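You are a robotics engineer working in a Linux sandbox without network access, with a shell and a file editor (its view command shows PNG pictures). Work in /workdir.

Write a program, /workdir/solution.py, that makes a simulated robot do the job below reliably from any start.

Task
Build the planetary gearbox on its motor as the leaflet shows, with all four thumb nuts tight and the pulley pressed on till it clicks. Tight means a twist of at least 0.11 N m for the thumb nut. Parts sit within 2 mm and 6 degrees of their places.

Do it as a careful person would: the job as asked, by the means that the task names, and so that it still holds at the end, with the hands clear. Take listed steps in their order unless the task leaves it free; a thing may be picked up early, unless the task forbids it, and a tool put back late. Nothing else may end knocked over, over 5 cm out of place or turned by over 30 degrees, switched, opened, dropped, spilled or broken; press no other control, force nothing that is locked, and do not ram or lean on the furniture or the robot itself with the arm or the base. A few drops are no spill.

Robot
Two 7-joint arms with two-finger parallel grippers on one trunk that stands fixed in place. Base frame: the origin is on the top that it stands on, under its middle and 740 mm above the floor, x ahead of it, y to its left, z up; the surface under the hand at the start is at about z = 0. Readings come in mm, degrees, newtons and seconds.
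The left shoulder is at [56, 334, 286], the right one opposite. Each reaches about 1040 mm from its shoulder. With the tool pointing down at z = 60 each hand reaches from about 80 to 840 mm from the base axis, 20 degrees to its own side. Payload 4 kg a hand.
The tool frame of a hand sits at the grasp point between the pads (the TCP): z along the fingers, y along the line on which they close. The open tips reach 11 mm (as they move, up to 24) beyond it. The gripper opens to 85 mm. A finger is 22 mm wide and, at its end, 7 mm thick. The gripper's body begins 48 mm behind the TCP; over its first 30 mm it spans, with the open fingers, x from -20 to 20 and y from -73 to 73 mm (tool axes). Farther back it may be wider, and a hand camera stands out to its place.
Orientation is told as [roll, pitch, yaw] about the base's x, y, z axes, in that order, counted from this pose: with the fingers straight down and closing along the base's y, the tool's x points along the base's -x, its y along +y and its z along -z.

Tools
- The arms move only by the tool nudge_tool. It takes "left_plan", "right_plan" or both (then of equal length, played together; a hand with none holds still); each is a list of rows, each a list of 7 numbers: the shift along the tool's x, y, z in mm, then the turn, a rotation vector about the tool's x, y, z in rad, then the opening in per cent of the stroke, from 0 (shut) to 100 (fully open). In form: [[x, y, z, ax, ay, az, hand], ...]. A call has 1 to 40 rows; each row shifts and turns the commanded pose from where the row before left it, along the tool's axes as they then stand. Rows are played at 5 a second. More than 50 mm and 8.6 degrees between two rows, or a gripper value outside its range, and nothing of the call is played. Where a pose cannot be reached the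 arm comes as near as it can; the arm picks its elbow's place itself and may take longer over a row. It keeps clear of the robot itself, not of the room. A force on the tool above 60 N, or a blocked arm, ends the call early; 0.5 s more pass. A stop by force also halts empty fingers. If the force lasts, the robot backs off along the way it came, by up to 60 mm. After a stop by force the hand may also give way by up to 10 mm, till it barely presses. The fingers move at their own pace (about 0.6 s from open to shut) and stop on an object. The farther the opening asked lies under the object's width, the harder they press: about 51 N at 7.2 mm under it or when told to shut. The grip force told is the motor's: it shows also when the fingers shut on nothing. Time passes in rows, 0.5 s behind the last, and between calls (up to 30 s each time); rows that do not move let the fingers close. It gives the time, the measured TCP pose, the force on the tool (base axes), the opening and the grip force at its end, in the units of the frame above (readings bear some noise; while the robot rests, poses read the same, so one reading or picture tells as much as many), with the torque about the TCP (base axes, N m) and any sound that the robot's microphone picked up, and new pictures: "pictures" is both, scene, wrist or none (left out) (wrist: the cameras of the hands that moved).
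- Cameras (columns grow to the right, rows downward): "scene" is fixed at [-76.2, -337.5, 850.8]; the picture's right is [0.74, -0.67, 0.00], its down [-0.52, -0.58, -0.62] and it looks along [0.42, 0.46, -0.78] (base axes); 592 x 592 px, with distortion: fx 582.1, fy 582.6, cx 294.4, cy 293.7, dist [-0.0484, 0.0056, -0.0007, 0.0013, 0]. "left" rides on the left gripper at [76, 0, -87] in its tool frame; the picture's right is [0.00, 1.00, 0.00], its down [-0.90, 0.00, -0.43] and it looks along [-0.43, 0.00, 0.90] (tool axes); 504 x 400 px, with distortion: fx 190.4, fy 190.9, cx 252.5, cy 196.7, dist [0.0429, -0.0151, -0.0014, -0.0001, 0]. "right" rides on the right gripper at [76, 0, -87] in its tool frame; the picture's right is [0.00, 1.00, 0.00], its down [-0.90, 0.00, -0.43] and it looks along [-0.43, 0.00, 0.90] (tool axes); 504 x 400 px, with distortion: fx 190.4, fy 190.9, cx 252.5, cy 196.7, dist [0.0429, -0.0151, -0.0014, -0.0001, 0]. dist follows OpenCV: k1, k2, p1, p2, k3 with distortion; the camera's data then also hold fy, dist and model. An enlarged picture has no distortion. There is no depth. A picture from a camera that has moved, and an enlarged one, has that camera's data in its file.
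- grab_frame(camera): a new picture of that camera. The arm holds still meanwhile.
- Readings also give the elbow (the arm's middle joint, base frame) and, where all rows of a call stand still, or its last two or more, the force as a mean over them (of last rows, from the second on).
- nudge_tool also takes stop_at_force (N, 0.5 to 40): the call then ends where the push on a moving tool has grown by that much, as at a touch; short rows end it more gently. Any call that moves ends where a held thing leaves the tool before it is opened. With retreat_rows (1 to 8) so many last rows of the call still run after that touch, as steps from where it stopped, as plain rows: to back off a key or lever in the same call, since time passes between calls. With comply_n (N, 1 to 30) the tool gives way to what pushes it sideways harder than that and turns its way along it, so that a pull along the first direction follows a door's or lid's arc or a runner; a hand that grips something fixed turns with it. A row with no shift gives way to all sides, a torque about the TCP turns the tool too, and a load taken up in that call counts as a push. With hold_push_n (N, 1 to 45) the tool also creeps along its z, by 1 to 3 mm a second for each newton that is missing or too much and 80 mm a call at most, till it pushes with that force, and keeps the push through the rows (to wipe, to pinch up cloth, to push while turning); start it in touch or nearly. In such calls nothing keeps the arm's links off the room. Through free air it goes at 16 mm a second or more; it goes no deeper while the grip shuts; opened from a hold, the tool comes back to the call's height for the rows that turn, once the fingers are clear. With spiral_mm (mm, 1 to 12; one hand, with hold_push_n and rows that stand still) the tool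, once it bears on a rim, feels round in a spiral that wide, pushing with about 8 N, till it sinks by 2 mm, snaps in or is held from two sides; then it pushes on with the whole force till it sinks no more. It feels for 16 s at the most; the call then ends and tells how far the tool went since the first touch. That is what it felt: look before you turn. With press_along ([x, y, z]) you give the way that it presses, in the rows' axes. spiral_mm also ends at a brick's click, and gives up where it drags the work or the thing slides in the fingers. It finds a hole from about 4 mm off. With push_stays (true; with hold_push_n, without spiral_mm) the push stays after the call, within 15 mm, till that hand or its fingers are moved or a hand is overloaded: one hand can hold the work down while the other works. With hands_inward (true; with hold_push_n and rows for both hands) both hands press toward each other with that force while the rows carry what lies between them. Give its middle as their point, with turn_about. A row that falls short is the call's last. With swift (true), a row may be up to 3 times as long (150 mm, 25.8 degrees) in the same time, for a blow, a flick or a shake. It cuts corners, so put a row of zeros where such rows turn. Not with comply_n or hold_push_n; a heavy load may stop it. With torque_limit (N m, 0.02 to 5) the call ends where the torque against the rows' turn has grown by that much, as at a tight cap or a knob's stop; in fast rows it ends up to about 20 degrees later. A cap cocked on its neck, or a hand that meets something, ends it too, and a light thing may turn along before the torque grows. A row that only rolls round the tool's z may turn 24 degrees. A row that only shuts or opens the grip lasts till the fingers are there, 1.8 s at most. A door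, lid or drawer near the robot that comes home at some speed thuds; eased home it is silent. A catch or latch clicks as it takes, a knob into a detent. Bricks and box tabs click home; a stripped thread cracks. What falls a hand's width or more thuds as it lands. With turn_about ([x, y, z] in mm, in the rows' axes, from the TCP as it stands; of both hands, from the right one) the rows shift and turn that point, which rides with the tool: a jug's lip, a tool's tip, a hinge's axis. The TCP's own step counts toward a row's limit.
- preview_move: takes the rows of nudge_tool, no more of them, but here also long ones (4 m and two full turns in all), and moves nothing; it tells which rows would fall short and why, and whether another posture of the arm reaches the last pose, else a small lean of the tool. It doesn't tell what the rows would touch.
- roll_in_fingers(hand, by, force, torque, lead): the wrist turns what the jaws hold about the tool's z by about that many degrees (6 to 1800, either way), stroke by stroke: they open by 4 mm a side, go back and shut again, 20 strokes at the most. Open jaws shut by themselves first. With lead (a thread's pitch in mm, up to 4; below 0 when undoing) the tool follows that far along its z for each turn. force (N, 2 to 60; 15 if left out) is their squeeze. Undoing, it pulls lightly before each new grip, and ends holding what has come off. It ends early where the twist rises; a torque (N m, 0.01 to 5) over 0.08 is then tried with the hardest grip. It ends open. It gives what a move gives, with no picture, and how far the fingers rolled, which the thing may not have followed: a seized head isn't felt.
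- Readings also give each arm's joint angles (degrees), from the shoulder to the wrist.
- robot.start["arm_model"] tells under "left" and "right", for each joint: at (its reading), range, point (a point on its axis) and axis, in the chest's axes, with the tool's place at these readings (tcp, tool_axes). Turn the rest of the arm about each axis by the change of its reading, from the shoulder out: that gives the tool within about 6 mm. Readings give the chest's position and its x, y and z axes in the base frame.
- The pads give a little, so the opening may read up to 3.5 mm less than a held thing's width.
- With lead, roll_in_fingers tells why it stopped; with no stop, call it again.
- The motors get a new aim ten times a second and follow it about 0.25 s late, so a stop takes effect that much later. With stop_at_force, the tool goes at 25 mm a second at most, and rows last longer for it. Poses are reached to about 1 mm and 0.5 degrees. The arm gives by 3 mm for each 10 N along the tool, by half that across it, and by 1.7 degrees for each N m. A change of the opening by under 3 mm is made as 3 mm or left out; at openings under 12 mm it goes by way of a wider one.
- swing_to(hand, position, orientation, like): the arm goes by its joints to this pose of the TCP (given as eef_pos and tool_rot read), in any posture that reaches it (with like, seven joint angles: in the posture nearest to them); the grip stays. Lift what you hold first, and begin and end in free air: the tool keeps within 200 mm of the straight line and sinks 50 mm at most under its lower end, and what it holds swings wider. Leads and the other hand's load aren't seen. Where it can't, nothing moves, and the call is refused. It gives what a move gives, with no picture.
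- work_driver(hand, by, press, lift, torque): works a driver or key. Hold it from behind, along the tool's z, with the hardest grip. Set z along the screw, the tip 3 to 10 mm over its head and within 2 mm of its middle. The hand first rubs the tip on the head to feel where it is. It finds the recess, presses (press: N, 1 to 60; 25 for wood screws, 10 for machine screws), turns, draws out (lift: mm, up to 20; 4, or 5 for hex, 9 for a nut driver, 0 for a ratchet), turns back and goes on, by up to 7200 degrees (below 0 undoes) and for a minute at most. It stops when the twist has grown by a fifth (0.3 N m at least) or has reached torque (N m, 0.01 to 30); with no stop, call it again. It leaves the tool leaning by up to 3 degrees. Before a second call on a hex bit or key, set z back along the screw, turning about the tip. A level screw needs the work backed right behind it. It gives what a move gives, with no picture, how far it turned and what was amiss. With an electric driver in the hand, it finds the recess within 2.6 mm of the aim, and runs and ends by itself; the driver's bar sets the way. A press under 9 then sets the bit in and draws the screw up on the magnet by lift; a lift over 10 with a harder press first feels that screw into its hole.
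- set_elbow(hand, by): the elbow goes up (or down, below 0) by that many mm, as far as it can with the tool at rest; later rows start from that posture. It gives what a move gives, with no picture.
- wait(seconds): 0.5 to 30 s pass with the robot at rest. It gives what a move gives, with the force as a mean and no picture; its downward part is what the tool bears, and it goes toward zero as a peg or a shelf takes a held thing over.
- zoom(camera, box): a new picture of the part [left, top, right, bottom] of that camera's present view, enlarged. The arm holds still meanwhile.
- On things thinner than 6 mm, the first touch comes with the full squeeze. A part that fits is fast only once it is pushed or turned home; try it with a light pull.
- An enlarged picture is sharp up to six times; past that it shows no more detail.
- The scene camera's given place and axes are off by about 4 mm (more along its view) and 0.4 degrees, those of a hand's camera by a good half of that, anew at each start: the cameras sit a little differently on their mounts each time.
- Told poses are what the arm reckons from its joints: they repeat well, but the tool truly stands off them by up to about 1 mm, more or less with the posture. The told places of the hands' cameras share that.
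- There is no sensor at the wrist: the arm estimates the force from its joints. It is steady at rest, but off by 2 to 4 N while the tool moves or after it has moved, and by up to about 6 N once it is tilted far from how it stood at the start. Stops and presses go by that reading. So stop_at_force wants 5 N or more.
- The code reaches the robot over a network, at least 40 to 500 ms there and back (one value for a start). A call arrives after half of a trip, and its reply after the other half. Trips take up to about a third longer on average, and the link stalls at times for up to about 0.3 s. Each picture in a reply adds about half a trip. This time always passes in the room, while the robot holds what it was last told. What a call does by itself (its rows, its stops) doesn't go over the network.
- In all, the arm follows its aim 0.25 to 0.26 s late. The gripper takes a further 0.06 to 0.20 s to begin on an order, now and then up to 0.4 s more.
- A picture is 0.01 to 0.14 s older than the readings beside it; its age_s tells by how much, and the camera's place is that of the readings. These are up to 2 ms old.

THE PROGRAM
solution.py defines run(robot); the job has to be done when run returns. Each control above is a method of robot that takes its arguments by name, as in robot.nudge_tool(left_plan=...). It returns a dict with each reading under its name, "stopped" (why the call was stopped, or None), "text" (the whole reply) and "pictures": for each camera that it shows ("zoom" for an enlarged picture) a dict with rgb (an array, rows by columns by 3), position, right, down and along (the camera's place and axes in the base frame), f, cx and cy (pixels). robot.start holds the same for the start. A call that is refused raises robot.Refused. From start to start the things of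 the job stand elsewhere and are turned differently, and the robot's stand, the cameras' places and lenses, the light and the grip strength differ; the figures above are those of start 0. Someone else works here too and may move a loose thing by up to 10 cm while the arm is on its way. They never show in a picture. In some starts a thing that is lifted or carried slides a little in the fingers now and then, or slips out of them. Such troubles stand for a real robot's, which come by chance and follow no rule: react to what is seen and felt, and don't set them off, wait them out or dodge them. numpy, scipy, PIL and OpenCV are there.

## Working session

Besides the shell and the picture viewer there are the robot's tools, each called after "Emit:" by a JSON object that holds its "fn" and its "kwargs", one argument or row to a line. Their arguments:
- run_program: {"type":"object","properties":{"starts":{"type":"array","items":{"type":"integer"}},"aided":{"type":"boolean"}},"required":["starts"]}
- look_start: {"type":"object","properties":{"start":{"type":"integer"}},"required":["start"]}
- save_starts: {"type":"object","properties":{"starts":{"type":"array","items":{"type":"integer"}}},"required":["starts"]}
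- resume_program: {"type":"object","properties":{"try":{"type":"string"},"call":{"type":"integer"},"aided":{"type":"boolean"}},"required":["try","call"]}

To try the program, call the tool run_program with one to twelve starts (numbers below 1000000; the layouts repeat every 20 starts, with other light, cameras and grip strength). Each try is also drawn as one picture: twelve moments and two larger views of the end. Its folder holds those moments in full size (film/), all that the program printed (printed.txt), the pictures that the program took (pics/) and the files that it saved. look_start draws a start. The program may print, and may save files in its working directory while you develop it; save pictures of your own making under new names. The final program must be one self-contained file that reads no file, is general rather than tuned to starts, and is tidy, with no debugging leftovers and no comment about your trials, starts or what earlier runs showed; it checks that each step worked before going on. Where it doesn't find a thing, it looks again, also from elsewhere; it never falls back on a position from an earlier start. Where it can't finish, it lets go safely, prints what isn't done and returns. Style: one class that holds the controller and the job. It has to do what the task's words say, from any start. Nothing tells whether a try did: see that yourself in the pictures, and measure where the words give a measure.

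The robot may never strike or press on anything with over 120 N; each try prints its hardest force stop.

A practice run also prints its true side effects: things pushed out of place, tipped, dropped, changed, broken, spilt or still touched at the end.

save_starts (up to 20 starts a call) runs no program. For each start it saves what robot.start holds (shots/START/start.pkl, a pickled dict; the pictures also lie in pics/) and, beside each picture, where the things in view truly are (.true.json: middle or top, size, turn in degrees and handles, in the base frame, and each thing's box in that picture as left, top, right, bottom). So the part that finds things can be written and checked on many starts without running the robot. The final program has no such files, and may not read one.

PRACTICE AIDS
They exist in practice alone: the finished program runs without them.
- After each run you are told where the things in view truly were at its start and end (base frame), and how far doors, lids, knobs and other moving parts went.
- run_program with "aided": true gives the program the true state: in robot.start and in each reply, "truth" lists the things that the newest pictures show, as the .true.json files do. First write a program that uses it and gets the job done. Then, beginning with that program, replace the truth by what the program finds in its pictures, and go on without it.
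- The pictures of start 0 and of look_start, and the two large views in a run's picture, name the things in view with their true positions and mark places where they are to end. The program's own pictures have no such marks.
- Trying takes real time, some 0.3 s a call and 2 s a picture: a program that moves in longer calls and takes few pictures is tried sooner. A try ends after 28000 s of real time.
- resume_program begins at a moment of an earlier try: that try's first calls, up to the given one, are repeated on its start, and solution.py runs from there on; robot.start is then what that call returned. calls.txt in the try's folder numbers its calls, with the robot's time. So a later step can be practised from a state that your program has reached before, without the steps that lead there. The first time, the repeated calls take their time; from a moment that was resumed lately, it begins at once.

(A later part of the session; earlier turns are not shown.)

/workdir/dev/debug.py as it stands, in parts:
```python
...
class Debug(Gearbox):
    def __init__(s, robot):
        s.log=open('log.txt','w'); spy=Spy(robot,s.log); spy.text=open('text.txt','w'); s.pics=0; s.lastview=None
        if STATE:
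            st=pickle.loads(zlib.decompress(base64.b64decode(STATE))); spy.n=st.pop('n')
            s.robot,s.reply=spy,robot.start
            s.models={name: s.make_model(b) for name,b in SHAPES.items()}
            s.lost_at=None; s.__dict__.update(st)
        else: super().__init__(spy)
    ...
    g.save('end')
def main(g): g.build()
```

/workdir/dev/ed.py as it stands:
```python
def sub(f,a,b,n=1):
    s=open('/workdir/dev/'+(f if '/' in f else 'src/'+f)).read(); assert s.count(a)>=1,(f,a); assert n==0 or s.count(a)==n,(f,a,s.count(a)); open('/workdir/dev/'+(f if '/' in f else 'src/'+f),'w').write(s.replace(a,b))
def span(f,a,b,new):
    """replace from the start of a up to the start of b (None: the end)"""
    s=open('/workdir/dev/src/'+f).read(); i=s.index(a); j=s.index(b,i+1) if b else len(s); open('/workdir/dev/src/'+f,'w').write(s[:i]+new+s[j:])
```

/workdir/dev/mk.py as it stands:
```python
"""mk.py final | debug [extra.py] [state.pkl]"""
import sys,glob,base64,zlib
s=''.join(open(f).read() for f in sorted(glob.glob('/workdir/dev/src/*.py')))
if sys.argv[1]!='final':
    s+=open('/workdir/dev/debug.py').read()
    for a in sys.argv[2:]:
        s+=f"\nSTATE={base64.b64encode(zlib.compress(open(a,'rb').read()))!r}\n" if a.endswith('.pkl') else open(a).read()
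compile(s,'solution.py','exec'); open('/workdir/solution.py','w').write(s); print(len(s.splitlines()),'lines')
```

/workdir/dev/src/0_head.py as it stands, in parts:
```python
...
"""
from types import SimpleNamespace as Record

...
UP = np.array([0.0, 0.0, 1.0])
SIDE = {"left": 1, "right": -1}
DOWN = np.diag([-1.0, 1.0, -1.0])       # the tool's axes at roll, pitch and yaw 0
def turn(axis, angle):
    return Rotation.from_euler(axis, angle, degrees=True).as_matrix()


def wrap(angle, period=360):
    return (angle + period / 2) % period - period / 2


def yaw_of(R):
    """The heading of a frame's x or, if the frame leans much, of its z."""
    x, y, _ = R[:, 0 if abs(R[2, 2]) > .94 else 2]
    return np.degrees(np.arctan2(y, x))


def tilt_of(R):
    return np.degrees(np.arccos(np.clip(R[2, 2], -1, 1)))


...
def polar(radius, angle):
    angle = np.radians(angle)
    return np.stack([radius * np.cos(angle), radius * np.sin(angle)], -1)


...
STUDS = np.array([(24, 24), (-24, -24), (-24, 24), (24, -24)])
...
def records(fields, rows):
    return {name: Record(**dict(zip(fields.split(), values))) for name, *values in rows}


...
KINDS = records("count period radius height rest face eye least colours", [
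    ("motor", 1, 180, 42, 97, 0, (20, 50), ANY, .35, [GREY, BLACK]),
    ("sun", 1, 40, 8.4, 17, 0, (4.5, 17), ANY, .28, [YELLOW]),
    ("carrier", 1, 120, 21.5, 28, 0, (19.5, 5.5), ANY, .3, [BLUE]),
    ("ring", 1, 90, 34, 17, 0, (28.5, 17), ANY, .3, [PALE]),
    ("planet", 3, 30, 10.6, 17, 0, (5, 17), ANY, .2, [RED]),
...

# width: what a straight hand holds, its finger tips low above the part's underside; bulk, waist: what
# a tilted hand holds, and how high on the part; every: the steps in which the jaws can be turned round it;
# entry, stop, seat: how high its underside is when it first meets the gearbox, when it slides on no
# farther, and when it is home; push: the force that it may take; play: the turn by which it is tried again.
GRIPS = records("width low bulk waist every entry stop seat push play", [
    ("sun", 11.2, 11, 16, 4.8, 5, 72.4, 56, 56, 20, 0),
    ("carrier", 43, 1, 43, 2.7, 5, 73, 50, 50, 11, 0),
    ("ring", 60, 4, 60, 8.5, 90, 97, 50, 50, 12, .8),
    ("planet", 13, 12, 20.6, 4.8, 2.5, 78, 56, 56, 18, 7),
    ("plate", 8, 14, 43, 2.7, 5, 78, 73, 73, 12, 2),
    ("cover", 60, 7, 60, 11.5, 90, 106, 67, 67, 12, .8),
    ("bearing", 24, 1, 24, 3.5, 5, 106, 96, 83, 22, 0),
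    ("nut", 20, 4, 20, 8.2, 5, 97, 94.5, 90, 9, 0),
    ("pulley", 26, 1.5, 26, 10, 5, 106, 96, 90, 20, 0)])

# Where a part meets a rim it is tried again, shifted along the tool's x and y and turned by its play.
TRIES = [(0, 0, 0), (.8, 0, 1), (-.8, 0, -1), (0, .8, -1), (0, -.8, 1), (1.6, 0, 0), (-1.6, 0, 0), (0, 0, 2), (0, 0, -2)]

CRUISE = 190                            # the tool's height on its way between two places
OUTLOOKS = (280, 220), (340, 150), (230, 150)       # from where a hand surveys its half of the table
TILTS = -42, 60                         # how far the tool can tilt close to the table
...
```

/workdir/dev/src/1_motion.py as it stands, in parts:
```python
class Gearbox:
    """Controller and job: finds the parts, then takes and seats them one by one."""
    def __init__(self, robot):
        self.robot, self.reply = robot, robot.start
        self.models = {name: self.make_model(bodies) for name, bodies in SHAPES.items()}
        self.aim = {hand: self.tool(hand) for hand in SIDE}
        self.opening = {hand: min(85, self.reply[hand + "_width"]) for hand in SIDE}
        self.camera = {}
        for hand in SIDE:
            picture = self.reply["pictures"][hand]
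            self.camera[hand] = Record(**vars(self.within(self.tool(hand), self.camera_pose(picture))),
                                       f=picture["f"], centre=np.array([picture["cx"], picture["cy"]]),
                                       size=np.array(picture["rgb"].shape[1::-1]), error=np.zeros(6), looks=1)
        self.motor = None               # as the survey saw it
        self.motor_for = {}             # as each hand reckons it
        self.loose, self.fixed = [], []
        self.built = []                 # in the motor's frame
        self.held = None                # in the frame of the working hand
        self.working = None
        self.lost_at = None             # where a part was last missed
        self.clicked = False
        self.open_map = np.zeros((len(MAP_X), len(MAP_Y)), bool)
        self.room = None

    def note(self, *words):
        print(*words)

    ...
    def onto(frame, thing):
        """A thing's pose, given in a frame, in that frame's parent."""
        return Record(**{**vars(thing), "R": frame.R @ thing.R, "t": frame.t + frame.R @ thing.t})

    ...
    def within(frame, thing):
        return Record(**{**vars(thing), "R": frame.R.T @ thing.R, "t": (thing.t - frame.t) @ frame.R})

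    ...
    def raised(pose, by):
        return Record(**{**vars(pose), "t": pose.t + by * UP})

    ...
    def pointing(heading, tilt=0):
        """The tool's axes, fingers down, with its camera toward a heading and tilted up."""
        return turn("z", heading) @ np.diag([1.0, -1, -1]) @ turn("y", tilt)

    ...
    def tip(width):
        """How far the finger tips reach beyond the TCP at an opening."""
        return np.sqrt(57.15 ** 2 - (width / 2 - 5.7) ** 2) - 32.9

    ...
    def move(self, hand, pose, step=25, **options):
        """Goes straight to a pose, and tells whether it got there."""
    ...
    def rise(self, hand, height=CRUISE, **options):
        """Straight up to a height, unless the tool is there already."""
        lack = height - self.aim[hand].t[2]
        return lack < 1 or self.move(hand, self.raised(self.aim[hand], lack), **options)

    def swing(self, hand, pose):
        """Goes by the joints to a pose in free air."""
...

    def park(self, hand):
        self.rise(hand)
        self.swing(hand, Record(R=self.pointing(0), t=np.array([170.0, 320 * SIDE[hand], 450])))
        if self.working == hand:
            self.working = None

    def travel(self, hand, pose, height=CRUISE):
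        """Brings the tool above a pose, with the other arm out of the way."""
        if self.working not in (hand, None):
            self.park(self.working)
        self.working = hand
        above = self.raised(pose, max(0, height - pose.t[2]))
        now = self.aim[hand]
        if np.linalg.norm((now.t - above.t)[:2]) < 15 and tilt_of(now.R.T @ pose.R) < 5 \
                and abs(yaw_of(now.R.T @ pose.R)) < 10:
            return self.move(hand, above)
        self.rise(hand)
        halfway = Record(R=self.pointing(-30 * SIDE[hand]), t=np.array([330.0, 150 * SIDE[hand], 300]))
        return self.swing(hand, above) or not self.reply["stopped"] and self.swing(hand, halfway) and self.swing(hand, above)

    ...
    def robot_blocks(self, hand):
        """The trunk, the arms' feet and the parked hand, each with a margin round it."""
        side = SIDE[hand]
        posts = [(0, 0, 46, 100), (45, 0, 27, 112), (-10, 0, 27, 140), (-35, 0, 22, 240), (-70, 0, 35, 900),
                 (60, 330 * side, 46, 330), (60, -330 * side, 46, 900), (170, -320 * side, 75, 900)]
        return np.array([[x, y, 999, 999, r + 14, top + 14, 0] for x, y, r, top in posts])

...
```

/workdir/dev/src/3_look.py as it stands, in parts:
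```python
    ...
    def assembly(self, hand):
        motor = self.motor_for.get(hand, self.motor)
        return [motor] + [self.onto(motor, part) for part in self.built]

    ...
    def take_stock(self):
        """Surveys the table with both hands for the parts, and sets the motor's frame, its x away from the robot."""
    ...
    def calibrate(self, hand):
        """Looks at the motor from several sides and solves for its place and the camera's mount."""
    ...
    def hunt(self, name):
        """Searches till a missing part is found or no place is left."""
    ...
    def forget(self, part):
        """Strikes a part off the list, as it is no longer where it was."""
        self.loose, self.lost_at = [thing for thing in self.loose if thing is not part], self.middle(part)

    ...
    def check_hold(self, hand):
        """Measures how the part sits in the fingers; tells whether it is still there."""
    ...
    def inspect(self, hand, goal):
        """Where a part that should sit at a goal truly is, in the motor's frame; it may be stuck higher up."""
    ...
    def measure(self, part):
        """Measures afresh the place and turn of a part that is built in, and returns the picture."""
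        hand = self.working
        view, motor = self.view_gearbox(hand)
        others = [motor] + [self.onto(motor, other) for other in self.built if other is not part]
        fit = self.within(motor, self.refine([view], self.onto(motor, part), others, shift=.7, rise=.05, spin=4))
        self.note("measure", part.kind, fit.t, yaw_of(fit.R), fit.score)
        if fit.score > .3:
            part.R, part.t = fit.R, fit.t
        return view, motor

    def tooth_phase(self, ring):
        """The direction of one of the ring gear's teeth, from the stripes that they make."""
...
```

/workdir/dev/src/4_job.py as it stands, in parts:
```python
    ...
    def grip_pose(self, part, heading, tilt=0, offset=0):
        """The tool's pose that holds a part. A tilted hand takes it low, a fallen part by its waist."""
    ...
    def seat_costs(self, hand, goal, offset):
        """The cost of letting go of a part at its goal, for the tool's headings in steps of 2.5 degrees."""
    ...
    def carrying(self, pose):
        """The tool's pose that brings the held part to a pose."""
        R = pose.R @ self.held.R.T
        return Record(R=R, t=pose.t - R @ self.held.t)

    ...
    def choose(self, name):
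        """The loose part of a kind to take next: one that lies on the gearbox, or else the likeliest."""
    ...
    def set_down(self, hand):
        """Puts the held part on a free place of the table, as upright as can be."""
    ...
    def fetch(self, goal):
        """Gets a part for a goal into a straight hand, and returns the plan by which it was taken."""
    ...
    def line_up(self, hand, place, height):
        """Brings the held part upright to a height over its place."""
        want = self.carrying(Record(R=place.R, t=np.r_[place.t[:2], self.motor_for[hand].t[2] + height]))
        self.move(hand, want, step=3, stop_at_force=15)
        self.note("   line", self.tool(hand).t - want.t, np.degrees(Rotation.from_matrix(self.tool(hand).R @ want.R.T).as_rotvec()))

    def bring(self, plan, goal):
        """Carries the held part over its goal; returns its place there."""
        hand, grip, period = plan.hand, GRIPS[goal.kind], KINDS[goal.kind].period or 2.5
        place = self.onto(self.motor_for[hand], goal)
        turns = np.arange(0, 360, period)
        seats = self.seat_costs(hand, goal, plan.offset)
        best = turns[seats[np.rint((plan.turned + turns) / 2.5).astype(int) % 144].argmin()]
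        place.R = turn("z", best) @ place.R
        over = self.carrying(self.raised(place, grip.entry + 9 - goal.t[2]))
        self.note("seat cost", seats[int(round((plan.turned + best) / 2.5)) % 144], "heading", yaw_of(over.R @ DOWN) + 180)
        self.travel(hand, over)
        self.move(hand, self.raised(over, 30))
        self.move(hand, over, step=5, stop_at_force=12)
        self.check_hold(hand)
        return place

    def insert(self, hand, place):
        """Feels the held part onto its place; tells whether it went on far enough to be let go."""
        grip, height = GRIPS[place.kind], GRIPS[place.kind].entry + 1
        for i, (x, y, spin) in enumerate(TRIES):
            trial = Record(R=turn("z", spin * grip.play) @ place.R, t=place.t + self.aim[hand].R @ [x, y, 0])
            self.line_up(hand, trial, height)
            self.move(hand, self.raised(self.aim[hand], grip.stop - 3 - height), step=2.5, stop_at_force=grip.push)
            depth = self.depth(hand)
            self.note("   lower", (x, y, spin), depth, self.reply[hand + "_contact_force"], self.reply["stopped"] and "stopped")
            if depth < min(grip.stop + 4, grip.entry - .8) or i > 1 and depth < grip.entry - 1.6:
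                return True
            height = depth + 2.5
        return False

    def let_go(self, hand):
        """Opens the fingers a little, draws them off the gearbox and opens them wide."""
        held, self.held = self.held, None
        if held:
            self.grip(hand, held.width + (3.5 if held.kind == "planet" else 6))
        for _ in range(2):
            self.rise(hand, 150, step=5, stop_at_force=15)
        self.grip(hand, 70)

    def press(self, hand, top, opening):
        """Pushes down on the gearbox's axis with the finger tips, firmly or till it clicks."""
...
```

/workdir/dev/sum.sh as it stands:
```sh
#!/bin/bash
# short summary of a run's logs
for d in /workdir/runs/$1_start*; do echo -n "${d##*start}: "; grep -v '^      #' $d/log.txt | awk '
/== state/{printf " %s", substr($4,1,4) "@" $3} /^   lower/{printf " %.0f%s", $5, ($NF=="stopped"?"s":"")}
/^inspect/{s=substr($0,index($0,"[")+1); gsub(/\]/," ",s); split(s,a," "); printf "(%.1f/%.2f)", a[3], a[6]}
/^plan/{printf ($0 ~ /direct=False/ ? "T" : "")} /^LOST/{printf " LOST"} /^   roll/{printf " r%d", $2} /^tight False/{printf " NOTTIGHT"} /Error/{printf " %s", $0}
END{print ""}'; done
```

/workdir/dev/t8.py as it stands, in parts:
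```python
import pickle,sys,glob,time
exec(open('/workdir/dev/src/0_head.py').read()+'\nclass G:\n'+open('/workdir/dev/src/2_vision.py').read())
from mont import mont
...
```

```bash
cd /workdir/dev && grep -B4 -A2 -E 'passed its limit|was blocked' ../runs/020_start*/log.txt | cut -c9-260; grep -h -E '^   press' ../runs/020_start{0,7}/log.txt | head -40
```

```text
020_start2/log.txt-      #308 t494 nudge l [319.8, 10.0, 122.7] [0.1, 0.3, 130.1] F[-3.2, 4.5, 27.3] w12.8/1 J[50, 27, -1, 109, 1, 43, -1]   
020_start2/log.txt-   press 98.46 29.23 None
020_start2/log.txt-      #309 t496 nudge l [319.7, 10.3, 120.1] [0.2, 0.5, 130.0] F[-4.9, 8.9, 40.9] w13.1/2 J[50, 28, -1, 109, 1, 43, -1]   
020_start2/log.txt-   press 95.86 43.60 None
020_start2/log.txt:      #310 t497 nudge l [320.3, 10.0, 114.3] [0.2, 0.4, 129.9] F[-0.7, -0.6, 1.4] w10.9/0 J[50, 28, -1, 109, 1, 42, -1]  stopped in row 3 (left hand): the force on the tool passed its limit at 60 N (the readings are from after the st
020_start2/log.txt-   press 90.06 3.09 None
020_start2/log.txt-      #311 t499 nudge l [320.5, 9.7, 114.1] [0.1, 0.2, 129.9] F[-2.4, 1.9, 17.2] w12.8/0 J[50, 28, -1, 109, 1, 42, -1]   

020_start6/log.txt-      #68 t154 swing l [340.1, 149.0, 380.1] [0.0, 0.1, -179.9] F[0.6, 1.0, -1.6] w85.2/0 J[28, 3, -5, 90, 0, 87, -33]   
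020_start6/log.txt-      #73 t159 swing l [169.7, 319.8, 449.8] [0.1, 0.3, -179.9] F[1.1, 1.5, -1.0] w85.2/0 J[6, -27, 0, 99, 0, 108, -5]   
020_start6/log.txt-      #74 t162 swing r [340.3, -149.8, 379.5] [0.0, 0.0, -179.9] F[0.3, 0.5, -0.3] w84.8/0 J[29, 3, -4, 90, 0, 87, -33]   
020_start6/log.txt-      #79 t168 swing r [170.0, -320.2, 449.7] [-0.2, 0.2, -180.0] F[-0.2, 0.7, -0.3] w84.8/0 J[6, -27, 1, 99, 0, 108, -5]   
020_start6/log.txt:      #80 t169 swing l [202.7, 289.2, 436.6] [-0.1, 0.1, -179.4] F[-0.9, 1.0, -1.5] w85.2/0 J[15, -22, 0, 99, 0, 103, -16]  stopped (left hand): the arm was blocked; the commanded pose is now the measured one 
020_start6/log.txt-      #81 t171 swing l [170.1, 320.1, 449.7] [0.0, 0.2, -179.9] F[0.4, 0.6, -1.7] w85.2/0 J[6, -27, 0, 99, 0, 108, -5]   
020_start6/log.txt-      #82 t174 swing r [229.5, -149.7, 379.6] [-0.1, 0.1, -179.9] F[0.3, -0.2, 0.9] w84.8/0 J[44, -9, -2, 101, 0, 88, -46]   
   press 113.36 0.00 None
   press 110.06 8.48 None
   press 109.46 23.08 None
   press 103.56 28.39 None
   press 95.86 30.69 None
   press 95.26 47.05 None
   press 90.06 34.54 None
   press 89.96 49.28 None
   press 89.96 53.84 None
   press 111.55 0.00 None
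   press 109.55 10.89 None
   press 108.05 28.50 snap
   press 111.64 0.00 None
   press 107.84 10.62 None
   press 104.44 19.53 None
   press 96.74 18.66 None
   press 90.04 21.03 None
   press 89.94 39.03 None
   press 89.94 48.46 None
   press 89.94 52.98 None
   press 111.72 0.00 None
   press 109.42 9.87 None
   press 108.92 25.62 None
   press 107.82 41.15 snap
```

```bash
cd /workdir/dev && grep -A14 '^#80 ' ../runs/020_start6/text.txt | cut -c1-200; cat ../runs/020_start6/printed.txt | tail -5; ls ../shots/6 ../shots/6/pics; grep -l -i wall ../shots/*/pics/*.true.json ../shots/*/*.json 2>/dev/null | head
```

```text
#80 swing_to {'hand': 'left', 'position': [230.0, 150.0, 380.0], 'like': [46.63657704161672, -9.104090698903478, 0.0, 101.29129729811326, 0.0, 87.81279340079023, -46.63657704161673], 'orientation': [0
t: 169.3
left_eef_pos: [202.7, 289.2, 436.6]
left_tool_rot: [-0.1, 0.1, -179.4]
left_contact_force: [-0.9, 1.0, -1.5]
left_wrist_torque: [-0.17, -0.16, -0.03]
left_width: 85.2
left_grip_force: 0.1
left_joint angles: [15.1, -22.1, -0.2, 99.1, 0.0, 102.9, -16.0]
left_elbow: [-90.8, 376.0, 676.1]
right_eef_pos: [169.8, -320.2, 449.9]
right_tool_rot: [-0.1, 0.1, -180.0]
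right_contact_force: [-0.2, 0.5, -0.4]
right_wrist_torque: [-0.09, 0.22, -0.1]
right_width: 84.8
RuntimeError: no sun is to be seen
../shots/6:
pics
start.pkl

../shots/6/pics:
000_left.json
000_left.png
000_left.true.json
000_right.json
000_right.png
000_right.true.json
000_scene.json
000_scene.png
000_scene.true.json
```

View /workdir/runs/020_start6/film.png

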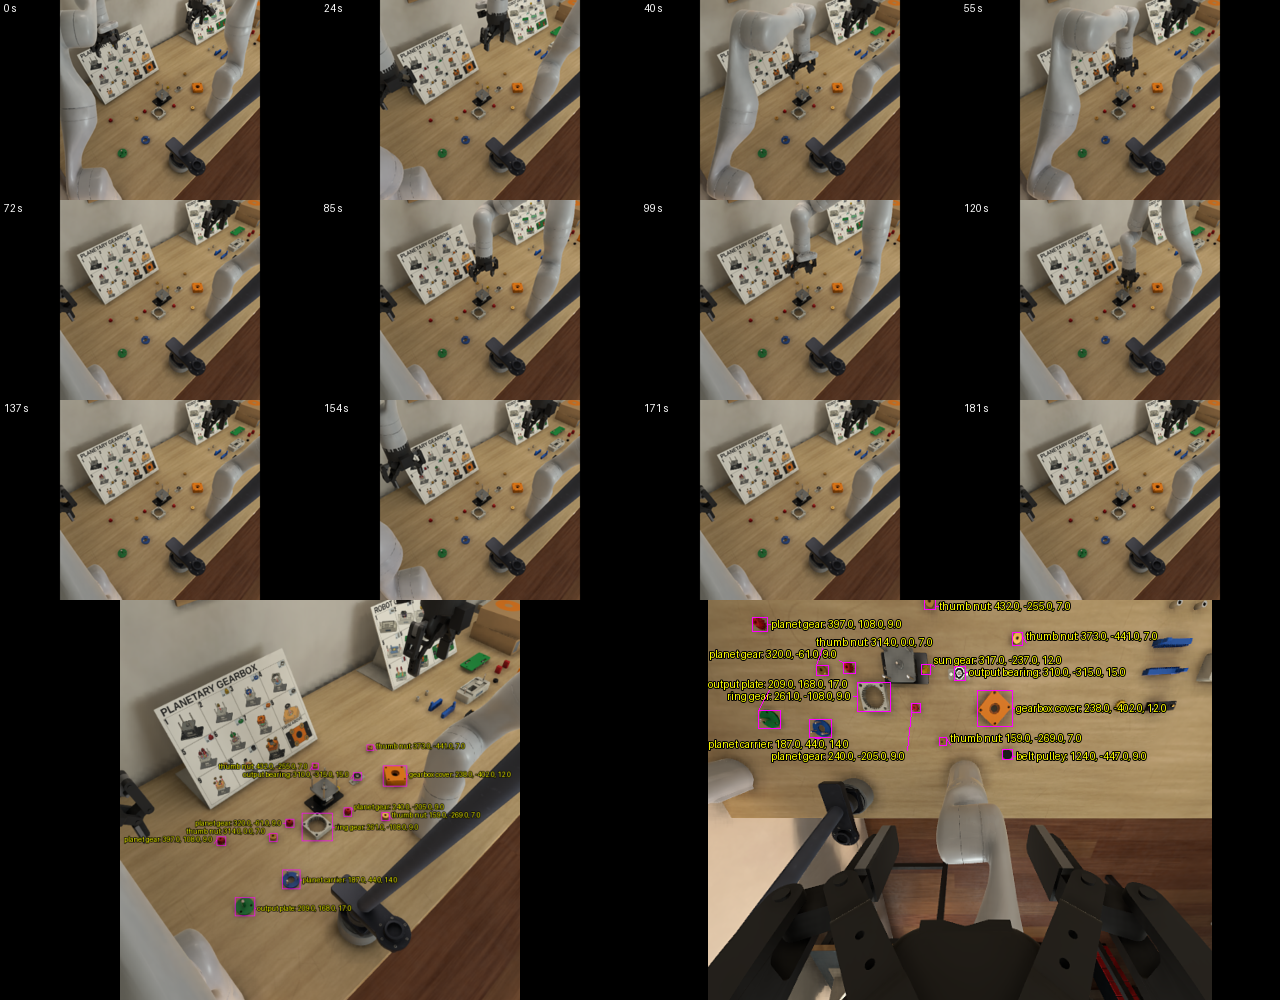

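```bash
cd /workdir/dev && cat > e1.py <<'EOF'
from ed import *
span('0_head.py','# width: what a straight hand','# Where a part meets','''# width: what a straight hand holds, its finger tips low above the part's underside; bulk, waist: what
# a tilted hand holds, and how high on the part; every: the steps in which the jaws can be turned round it;
# entry, enough, stop, seat: how high its underside is when it first meets the gearbox, when it may be let
# go, when it slides on no farther, and when it is home; push: the force that it may take on the way;
# play: the turn by which it is tried again.
GRIPS = records("width low bulk waist every entry enough stop seat push play", [
    ("sun", 11.2, 11, 16, 4.8, 5, 72.4, 66, 56, 56, 20, 0),
    ("carrier", 43, 1, 43, 2.7, 5, 73, 54, 50, 50, 11, 0),
    ("ring", 60, 4, 60, 8.5, 90, 97, 54, 50, 50, 12, .8),
    ("planet", 13, 12, 20.6, 4.8, 2.5, 78, 75, 56, 56, 15, 7),
    ("plate", 8, 14, 43, 2.7, 5, 78, 77, 73, 73, 12, 2),
    ("cover", 60, 7, 60, 11.5, 90, 106, 71, 67, 67, 12, .8),
    ("bearing", 24, 1, 24, 3.5, 5, 106, 103, 96, 83, 22, 0),
    ("nut", 20, 4, 20, 8.2, 5, 97, 96.2, 94.5, 90, 9, 0),
    ("pulley", 26, 1.5, 26, 10, 5, 106, 100, 96, 90, 20, 0)])

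# The opening with which the finger tips press a part home, and how hard.
PRESSES = {"sun": (0, 25), "planet": (8.5, 20), "plate": (0, 20), "bearing": (12.5, 50), "pulley": (0, 50)}

''')
sub('0_head.py','(280, 220), (340, 150), (230, 150) ','(310, 220), (345, 140), (260, 70)  ')
sub('0_head.py','''        self.clicked = False
''','''        self.clicked = False
        self.felt = False               # whether the last part was felt to go home
        self.tooth = 0                  # the direction of one of the ring gear's teeth
''')
span('1_motion.py','    def park(','        above = self.raised','''    def parking(self, hand):
        """The way into the parking place: straight back, so that the elbow does not swing outward."""
        return [Record(R=self.pointing(0), t=np.array([x, 325.0 * SIDE[hand], z])) for x, z in ((330, 400), (170, 450))]

    def park(self, hand):
        self.rise(hand)
        for pose in self.parking(hand):
            self.swing(hand, pose)
        self.working = None

    def travel(self, hand, pose, height=CRUISE):
        """Brings the tool above a pose, with the other arm out of the way."""
        if self.working != hand:
            if self.working:
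                self.park(self.working)
            self.working = hand
            self.swing(hand, self.parking(hand)[0])
''')
sub('1_motion.py','(170, -320 * side, 75, 900)','(170, -325 * side, 75, 900)')

span('4_job.py','    def bring(',None,'''    def bring(self, plan, goal):
        """Carries the held part over its goal; returns its place there, or None."""
        hand, grip, period = plan.hand, GRIPS[goal.kind], KINDS[goal.kind].period or 2.5
        place = self.onto(self.motor_for[hand], goal)
        turns = np.arange(0, 360, period)
        seats = self.seat_costs(hand, goal, plan.offset)
        place.R = turn("z", turns[seats[np.rint((plan.turned + turns) / 2.5).astype(int) % 144].argmin()]) @ place.R
        over = self.carrying(self.raised(place, grip.entry + 9 - goal.t[2]))
        if not self.travel(hand, over):
            return None
        self.move(hand, self.raised(over, 30))
        self.move(hand, over, step=5, stop_at_force=12)
        self.check_hold(hand)
        return place

    def insert(self, hand, place):
        """Feels the held part onto its place; tells whether it went on far enough to be let go."""
        grip, height = GRIPS[place.kind], GRIPS[place.kind].entry + 1
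        for i, (x, y, spin) in enumerate(TRIES):
            trial = Record(R=turn("z", spin * grip.play) @ place.R, t=place.t + self.aim[hand].R @ [x, y, 0])
            self.line_up(hand, trial, height)
            self.move(hand, self.raised(self.aim[hand], grip.stop - 3 - height), step=2.5, stop_at_force=grip.push)
            depth = self.depth(hand)
            self.note("   lower", (x, y, spin), depth, self.reply[hand + "_contact_force"], self.reply["stopped"] and "stopped")
            if depth < grip.enough or i > 1 and depth < grip.entry - 1.6:
                self.felt = depth < grip.seat + 1.2
                return True
            height = depth + 2.5
        return False

    def let_go(self, hand):
        """Opens the fingers a little, draws them off the gearbox and opens them wide."""
        held, self.held = self.held, None
        if held:
            self.grip(hand, held.width + (3.5 if held.kind == "planet" else 6))
        for _ in range(2):
            self.rise(hand, HOVER, step=5, stop_at_force=15)
        self.grip(hand, 70)

    def hover(self, goal):
        """Brings the empty hand that has the most room there over a goal, and returns it."""
        costs = {hand: self.seat_costs(hand, goal, 0) + (hand != self.working) / 2 for hand in SIDE}
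        for hand in sorted(SIDE, key=lambda hand: costs[hand].min()):
            place = self.onto(self.motor_for[hand], goal)
            pose = Record(R=self.pointing(yaw_of(place.R) + 2.5 * costs[hand].argmin()), t=np.r_[place.t[:2], HOVER])
            if costs[hand].min() < np.inf and self.travel(hand, pose) and self.move(hand, pose):
                return hand
        raise RuntimeError(f"no hand reaches the place of the {goal.kind}")

    def press(self, hand, part):
        """Pushes a part down with the finger tips; tells whether it was felt or heard to go home."""
        grip, (opening, firm) = GRIPS[part.kind], PRESSES[part.kind]
        self.grip(hand, opening)
        idle, reach = np.array(self.reply[hand + "_contact_force"]), KINDS[part.kind].height + self.tip(opening)
        self.move(hand, Record(R=self.aim[hand].R, t=part.t + (reach + 3) * UP), step=5, stop_at_force=10)
        spins = [k * grip.play for k in (1, -2, 1) if grip.play]        # wriggles teeth into mesh
        for _ in range(20):
            force = np.linalg.norm(self.reply[hand + "_contact_force"] - idle)
            down = self.tool(hand).t[2] - reach - self.motor_for[hand].t[2] < grip.seat + 1.2
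            self.note("   press", self.tool(hand).t[2] - reach, force, self.reply.get("heard"))
            if self.clicked or force > firm and (down or not spins):
                break
            pose = self.raised(self.aim[hand], -np.clip((firm + 4 - force) / 3.3, .5, 8))
            pose.R = turn("z", spins.pop() if force > firm else 0) @ pose.R
            self.move(hand, pose, step=1.5)
        return self.clicked if part.kind == "pulley" else down

    def straddle(self, hand, nut, heading):
        """Sets the open fingers on either side of a nut on its stud."""
        pose = self.grip_pose(nut, heading)
        self.rise(hand, HOVER)
        self.swing(hand, self.raised(pose, HOVER - pose.t[2]))
        self.opening[hand] = GRIPS["nut"].width + 8
        self.move(hand, pose, step=5, stop_at_force=10)

    def roll(self, hand, by, force, torque):
        """Turns the nut between the fingers; returns by how much, and whether the torque was reached."""
        self.reply = self.robot.roll_in_fingers(hand=hand, by=by, force=force, torque=torque, lead=.8)
        self.aim[hand], self.opening[hand], self.held = self.tool(hand), self.reply[hand + "_width"], None
        self.note("   roll", self.reply["fingers rolled"], self.reply["strokes"], self.reply["stopped"], self.aim[hand].t, self.reply.get("heard"))
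        return self.reply["fingers rolled"], "twist" in (self.reply["stopped"] or "")

    def screw(self, hand, place):
        """Runs the nut between the fingers down its stud; tells whether it then stands firm against a hard grip."""
        heading = yaw_of(self.aim[hand].R @ DOWN) + 180
        for _ in range(3):
            if self.roll(hand, 1800, 15, .13)[1]:
                break
        for _ in range(4):
            self.straddle(hand, place, heading)
            rolled, tight = self.roll(hand, 90, 50, .2)
            if tight and rolled < 5:
                return True
        return False

    def drive(self, part, goal):
        """Presses or screws home a part that sits loosely on its shaft or pin."""
        hand = self.hover(goal)
        part = self.onto(self.motor_for[hand], part)
        if part.kind == "nut":
            self.straddle(hand, self.raised(self.onto(self.motor_for[hand], goal), max(0, part.t[2] - goal.t[2] - 1)),
                          yaw_of(self.aim[hand].R @ DOWN) + 180)
            self.felt = self.screw(hand, self.onto(self.motor_for[hand], goal))
        else:
            self.felt = self.press(hand, part)
        self.let_go(hand)

    def place(self, goal):
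        """Fetches a part and puts it on the gearbox; one that will not go on is put down and taken anew."""
        self.felt = self.clicked = False
        for _ in range(3):
            plan = self.fetch(goal)
            hand, place = plan.hand, self.bring(plan, goal)
            if place and self.insert(hand, place):
                if goal.kind == "nut":
                    self.felt = self.screw(hand, place)
                return self.let_go(hand)
            self.set_down(hand)
        raise RuntimeError(f"the {goal.kind} does not go on")

    # ------------------------------------------------------------------ the job

    def goal(self, name, number):
        """Where a part belongs, in the motor's frame. The carrier may have turned, so it is measured for that."""
        at, yaw = STUDS[number] if name == "nut" else (0, 0), 0
        if name in ("planet", "plate"):
            carrier, tool = self.built[1], self.aim[self.working].t
            if np.linalg.norm(tool - self.motor.t - HOVER * UP) > 30:
                self.hover(Record(kind="pulley", R=np.eye(3), t=GRIPS["pulley"].seat * UP))
            self.measure(carrier)
            at, yaw = carrier.t[:2], yaw_of(carrier.R) + 120 * number
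        if name == "planet":
            at, yaw = at + polar(15.75, yaw), yaw + ((self.tooth - yaw) * 33 + 180) / 12
        return Record(kind=name, R=turn("z", yaw), t=np.r_[at, GRIPS[name].seat])

    @staticmethod
    def started(part, goal):
        """Whether a part is on the shaft or pins of its goal, though perhaps not home."""
        return np.linalg.norm((part.t - goal.t)[:2]) < 3 and tilt_of(part.R) < 12 \\
            and goal.t[2] - 3.5 < part.t[2] < GRIPS[part.kind].entry + .5

    def seated(self, part, goal):
        """Whether a part is seen at its goal. One that can be driven must also have been felt to go home."""
        slack = 3.5 if self.felt else 0 if part.kind in (*PRESSES, "nut") else 2
        return self.started(part, goal) and abs(part.t[2] - goal.t[2]) < slack and tilt_of(part.R) < 5 \\
            and (part.kind != "carrier" or abs(wrap(yaw_of(part.R), 120)) < 4)

    def add(self, name, number=0):
        """Places and drives a part, again and again till it is seen to sit on the gearbox."""
        patience = 2 if name in ("sun", "planet", "plate") else 99 if name in ("bearing", "nut", "pulley") else 0
        goal, drives, self.felt, self.clicked = self.goal(name, number), 0, False, False
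        for _ in range(14):
            part = self.choose(name)
            seen = self.within(self.assembly(self.working)[0], part)
            if self.seated(seen, goal):
                self.forget(part)
                self.built.append(Record(kind=name, R=turn("z", yaw_of(seen.R)), t=np.r_[seen.t[:2], goal.t[2]]))
                return
            try:
                if self.started(seen, goal) and drives < patience:
                    self.forget(part)
                    self.drive(seen, goal)
                    drives += 1
                else:
                    self.place(goal)
                    drives = 0
                goal = self.goal(name, number) if name == "planet" else goal
                seen = self.inspect(self.working, goal)
                self.note("inspect", name, seen.t - goal.t, tilt_of(seen.R), yaw_of(seen.R), seen.score, self.felt)
                part = self.onto(self.motor_for[self.working], seen)
                if seen.score > .3 and (self.seated(seen, goal) or self.started(seen, goal) and drives < patience):
                    self.loose.append(Record(**vars(part), merit=1))
                    continue
                self.lost_at = self.motor.t + 80 * UP
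            except InterruptedError:
                self.note("LOST", name, self.lost_at)
            self.hunt(name)
            goal = self.goal(name, number)
        raise RuntimeError(f"the {name} does not go to its place")

    def build(self):
        self.take_stock()
        for hand in SIDE:
            self.calibrate(hand)
        for name, number in STEPS:
            self.add(name, number)
            if name == "ring":
                self.tooth = self.tooth_phase(self.built[-1])

    def withdraw(self):
        """Puts down what is still held, and parks the arm."""
        if self.held:
            with suppress(RuntimeError, InterruptedError):
                self.set_down(self.working)
        if self.held:
            with suppress(InterruptedError):
                self.move(self.working, self.raised(self.aim[self.working], -self.aim[self.working].t[2]),
                          step=5, stop_at_force=7)
        if self.working:
            self.let_go(self.working)
            self.park(self.working)

    def run(self):
        try:
            self.build()
        except Exception as trouble:
            print(f"Stopped, as {trouble}. Not built in:", ", ".join(name for name, _ in STEPS[len(self.built):]))
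        else:
            print("The gearbox is built: the nuts are tight and the pulley has clicked home.")
        self.withdraw()


def run(robot):
    Gearbox(robot).run()
''')
sub('0_head.py','from types import','from contextlib import suppress\nfrom types import')
sub('0_head.py','CRUISE = 190                            # the tool\'s height on its way between two places\n','''# The leaflet's steps: a kind of part, and which of its places.
STEPS = [(name, number) for name in GRIPS for number in range(KINDS[name].count)]

CRUISE = 190                            # the tool's height on its way between two places
HOVER = 150                             # and while it looks at the gearbox
''')
sub('3_look.py','''        others = [motor] + [self.onto(motor, other) for other in self.built if other is not part]
''','''        others = [motor] + [self.onto(motor, other) for other in self.built if other is not part] \\
            + [thing for thing in self.loose if thing.t[2] > 40]
''')
sub('./debug.py',"s.lost_at=None; s.__dict__.update(st)","s.lost_at=None; s.felt=False; s.__dict__.update(st)")
sub('./debug.py',"def main(g): g.build()","def main(g): g.build(); g.withdraw()")
EOF
python e1.py && python mk.py debug && sed -i 's|/^tight False/{printf " NOTTIGHT"}|/^   press/{if(p!=NR-1)printf " P"; p=NR} /^examine/{printf " X"}|' sum.sh
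```

```text
Traceback (most recent call last):
  File "/workdir/dev/e1.py", line 23, in <module>
    sub('0_head.py','''        self.clicked = False
    ~~~^^^^^^^^^^^^^^^^^^^^^^^^^^^^^^^^^^^^^^^^^^^^
    ''','''        self.clicked = False
    ^^^^^^^^^^^^^^^^^^^^^^^^^^^^^^^^^^^
            self.felt = False               # whether the last part was felt to go home
            ^^^^^^^^^^^^^^^^^^^^^^^^^^^^^^^^^^^^^^^^^^^^^^^^^^^^^^^^^^^^^^^^^^^^^^^^^^^
            self.tooth = 0                  # the direction of one of the ring gear's teeth
            ^^^^^^^^^^^^^^^^^^^^^^^^^^^^^^^^^^^^^^^^^^^^^^^^^^^^^^^^^^^^^^^^^^^^^^^^^^^^^^^
    ''')
    ^^^^
  File "/workdir/dev/ed.py", line 2, in sub
    s=open('/workdir/dev/'+(f if '/' in f else 'src/'+f)).read(); assert s.count(a)>=1,(f,a); assert n==0 or s.count(a)==n,(f,a,s.count(a)); open('/workdir/dev/'+(f if '/' in f else 'src/'+f),'w').write(s.replace(a,b))
                                                                         ^^^^^^^^^^^^^
AssertionError: ('0_head.py', '        self.clicked = False\n')
```

```bash
cd /workdir/dev && python - <<'EOF'
s=open('e1.py').read()
i=s.index("sub('0_head.py','''        self.clicked = False")
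s="from ed import *\n"+s[i:].replace("sub('0_head.py','''        self.clicked = False","sub('1_motion.py','''        self.clicked = False")
open('e1.py','w').write(s)
EOF
python e1.py && python mk.py debug && sed -i 's|/^tight False/{printf " NOTTIGHT"}|/^   press/{if(p!=NR-1)printf " P"; p=NR} /^examine/{printf " X"}|' sum.sh; python -m pyflakes ../solution.py 2>&1 | head
```

```text
1483 lines
python3.13: No module named pyflakes
```

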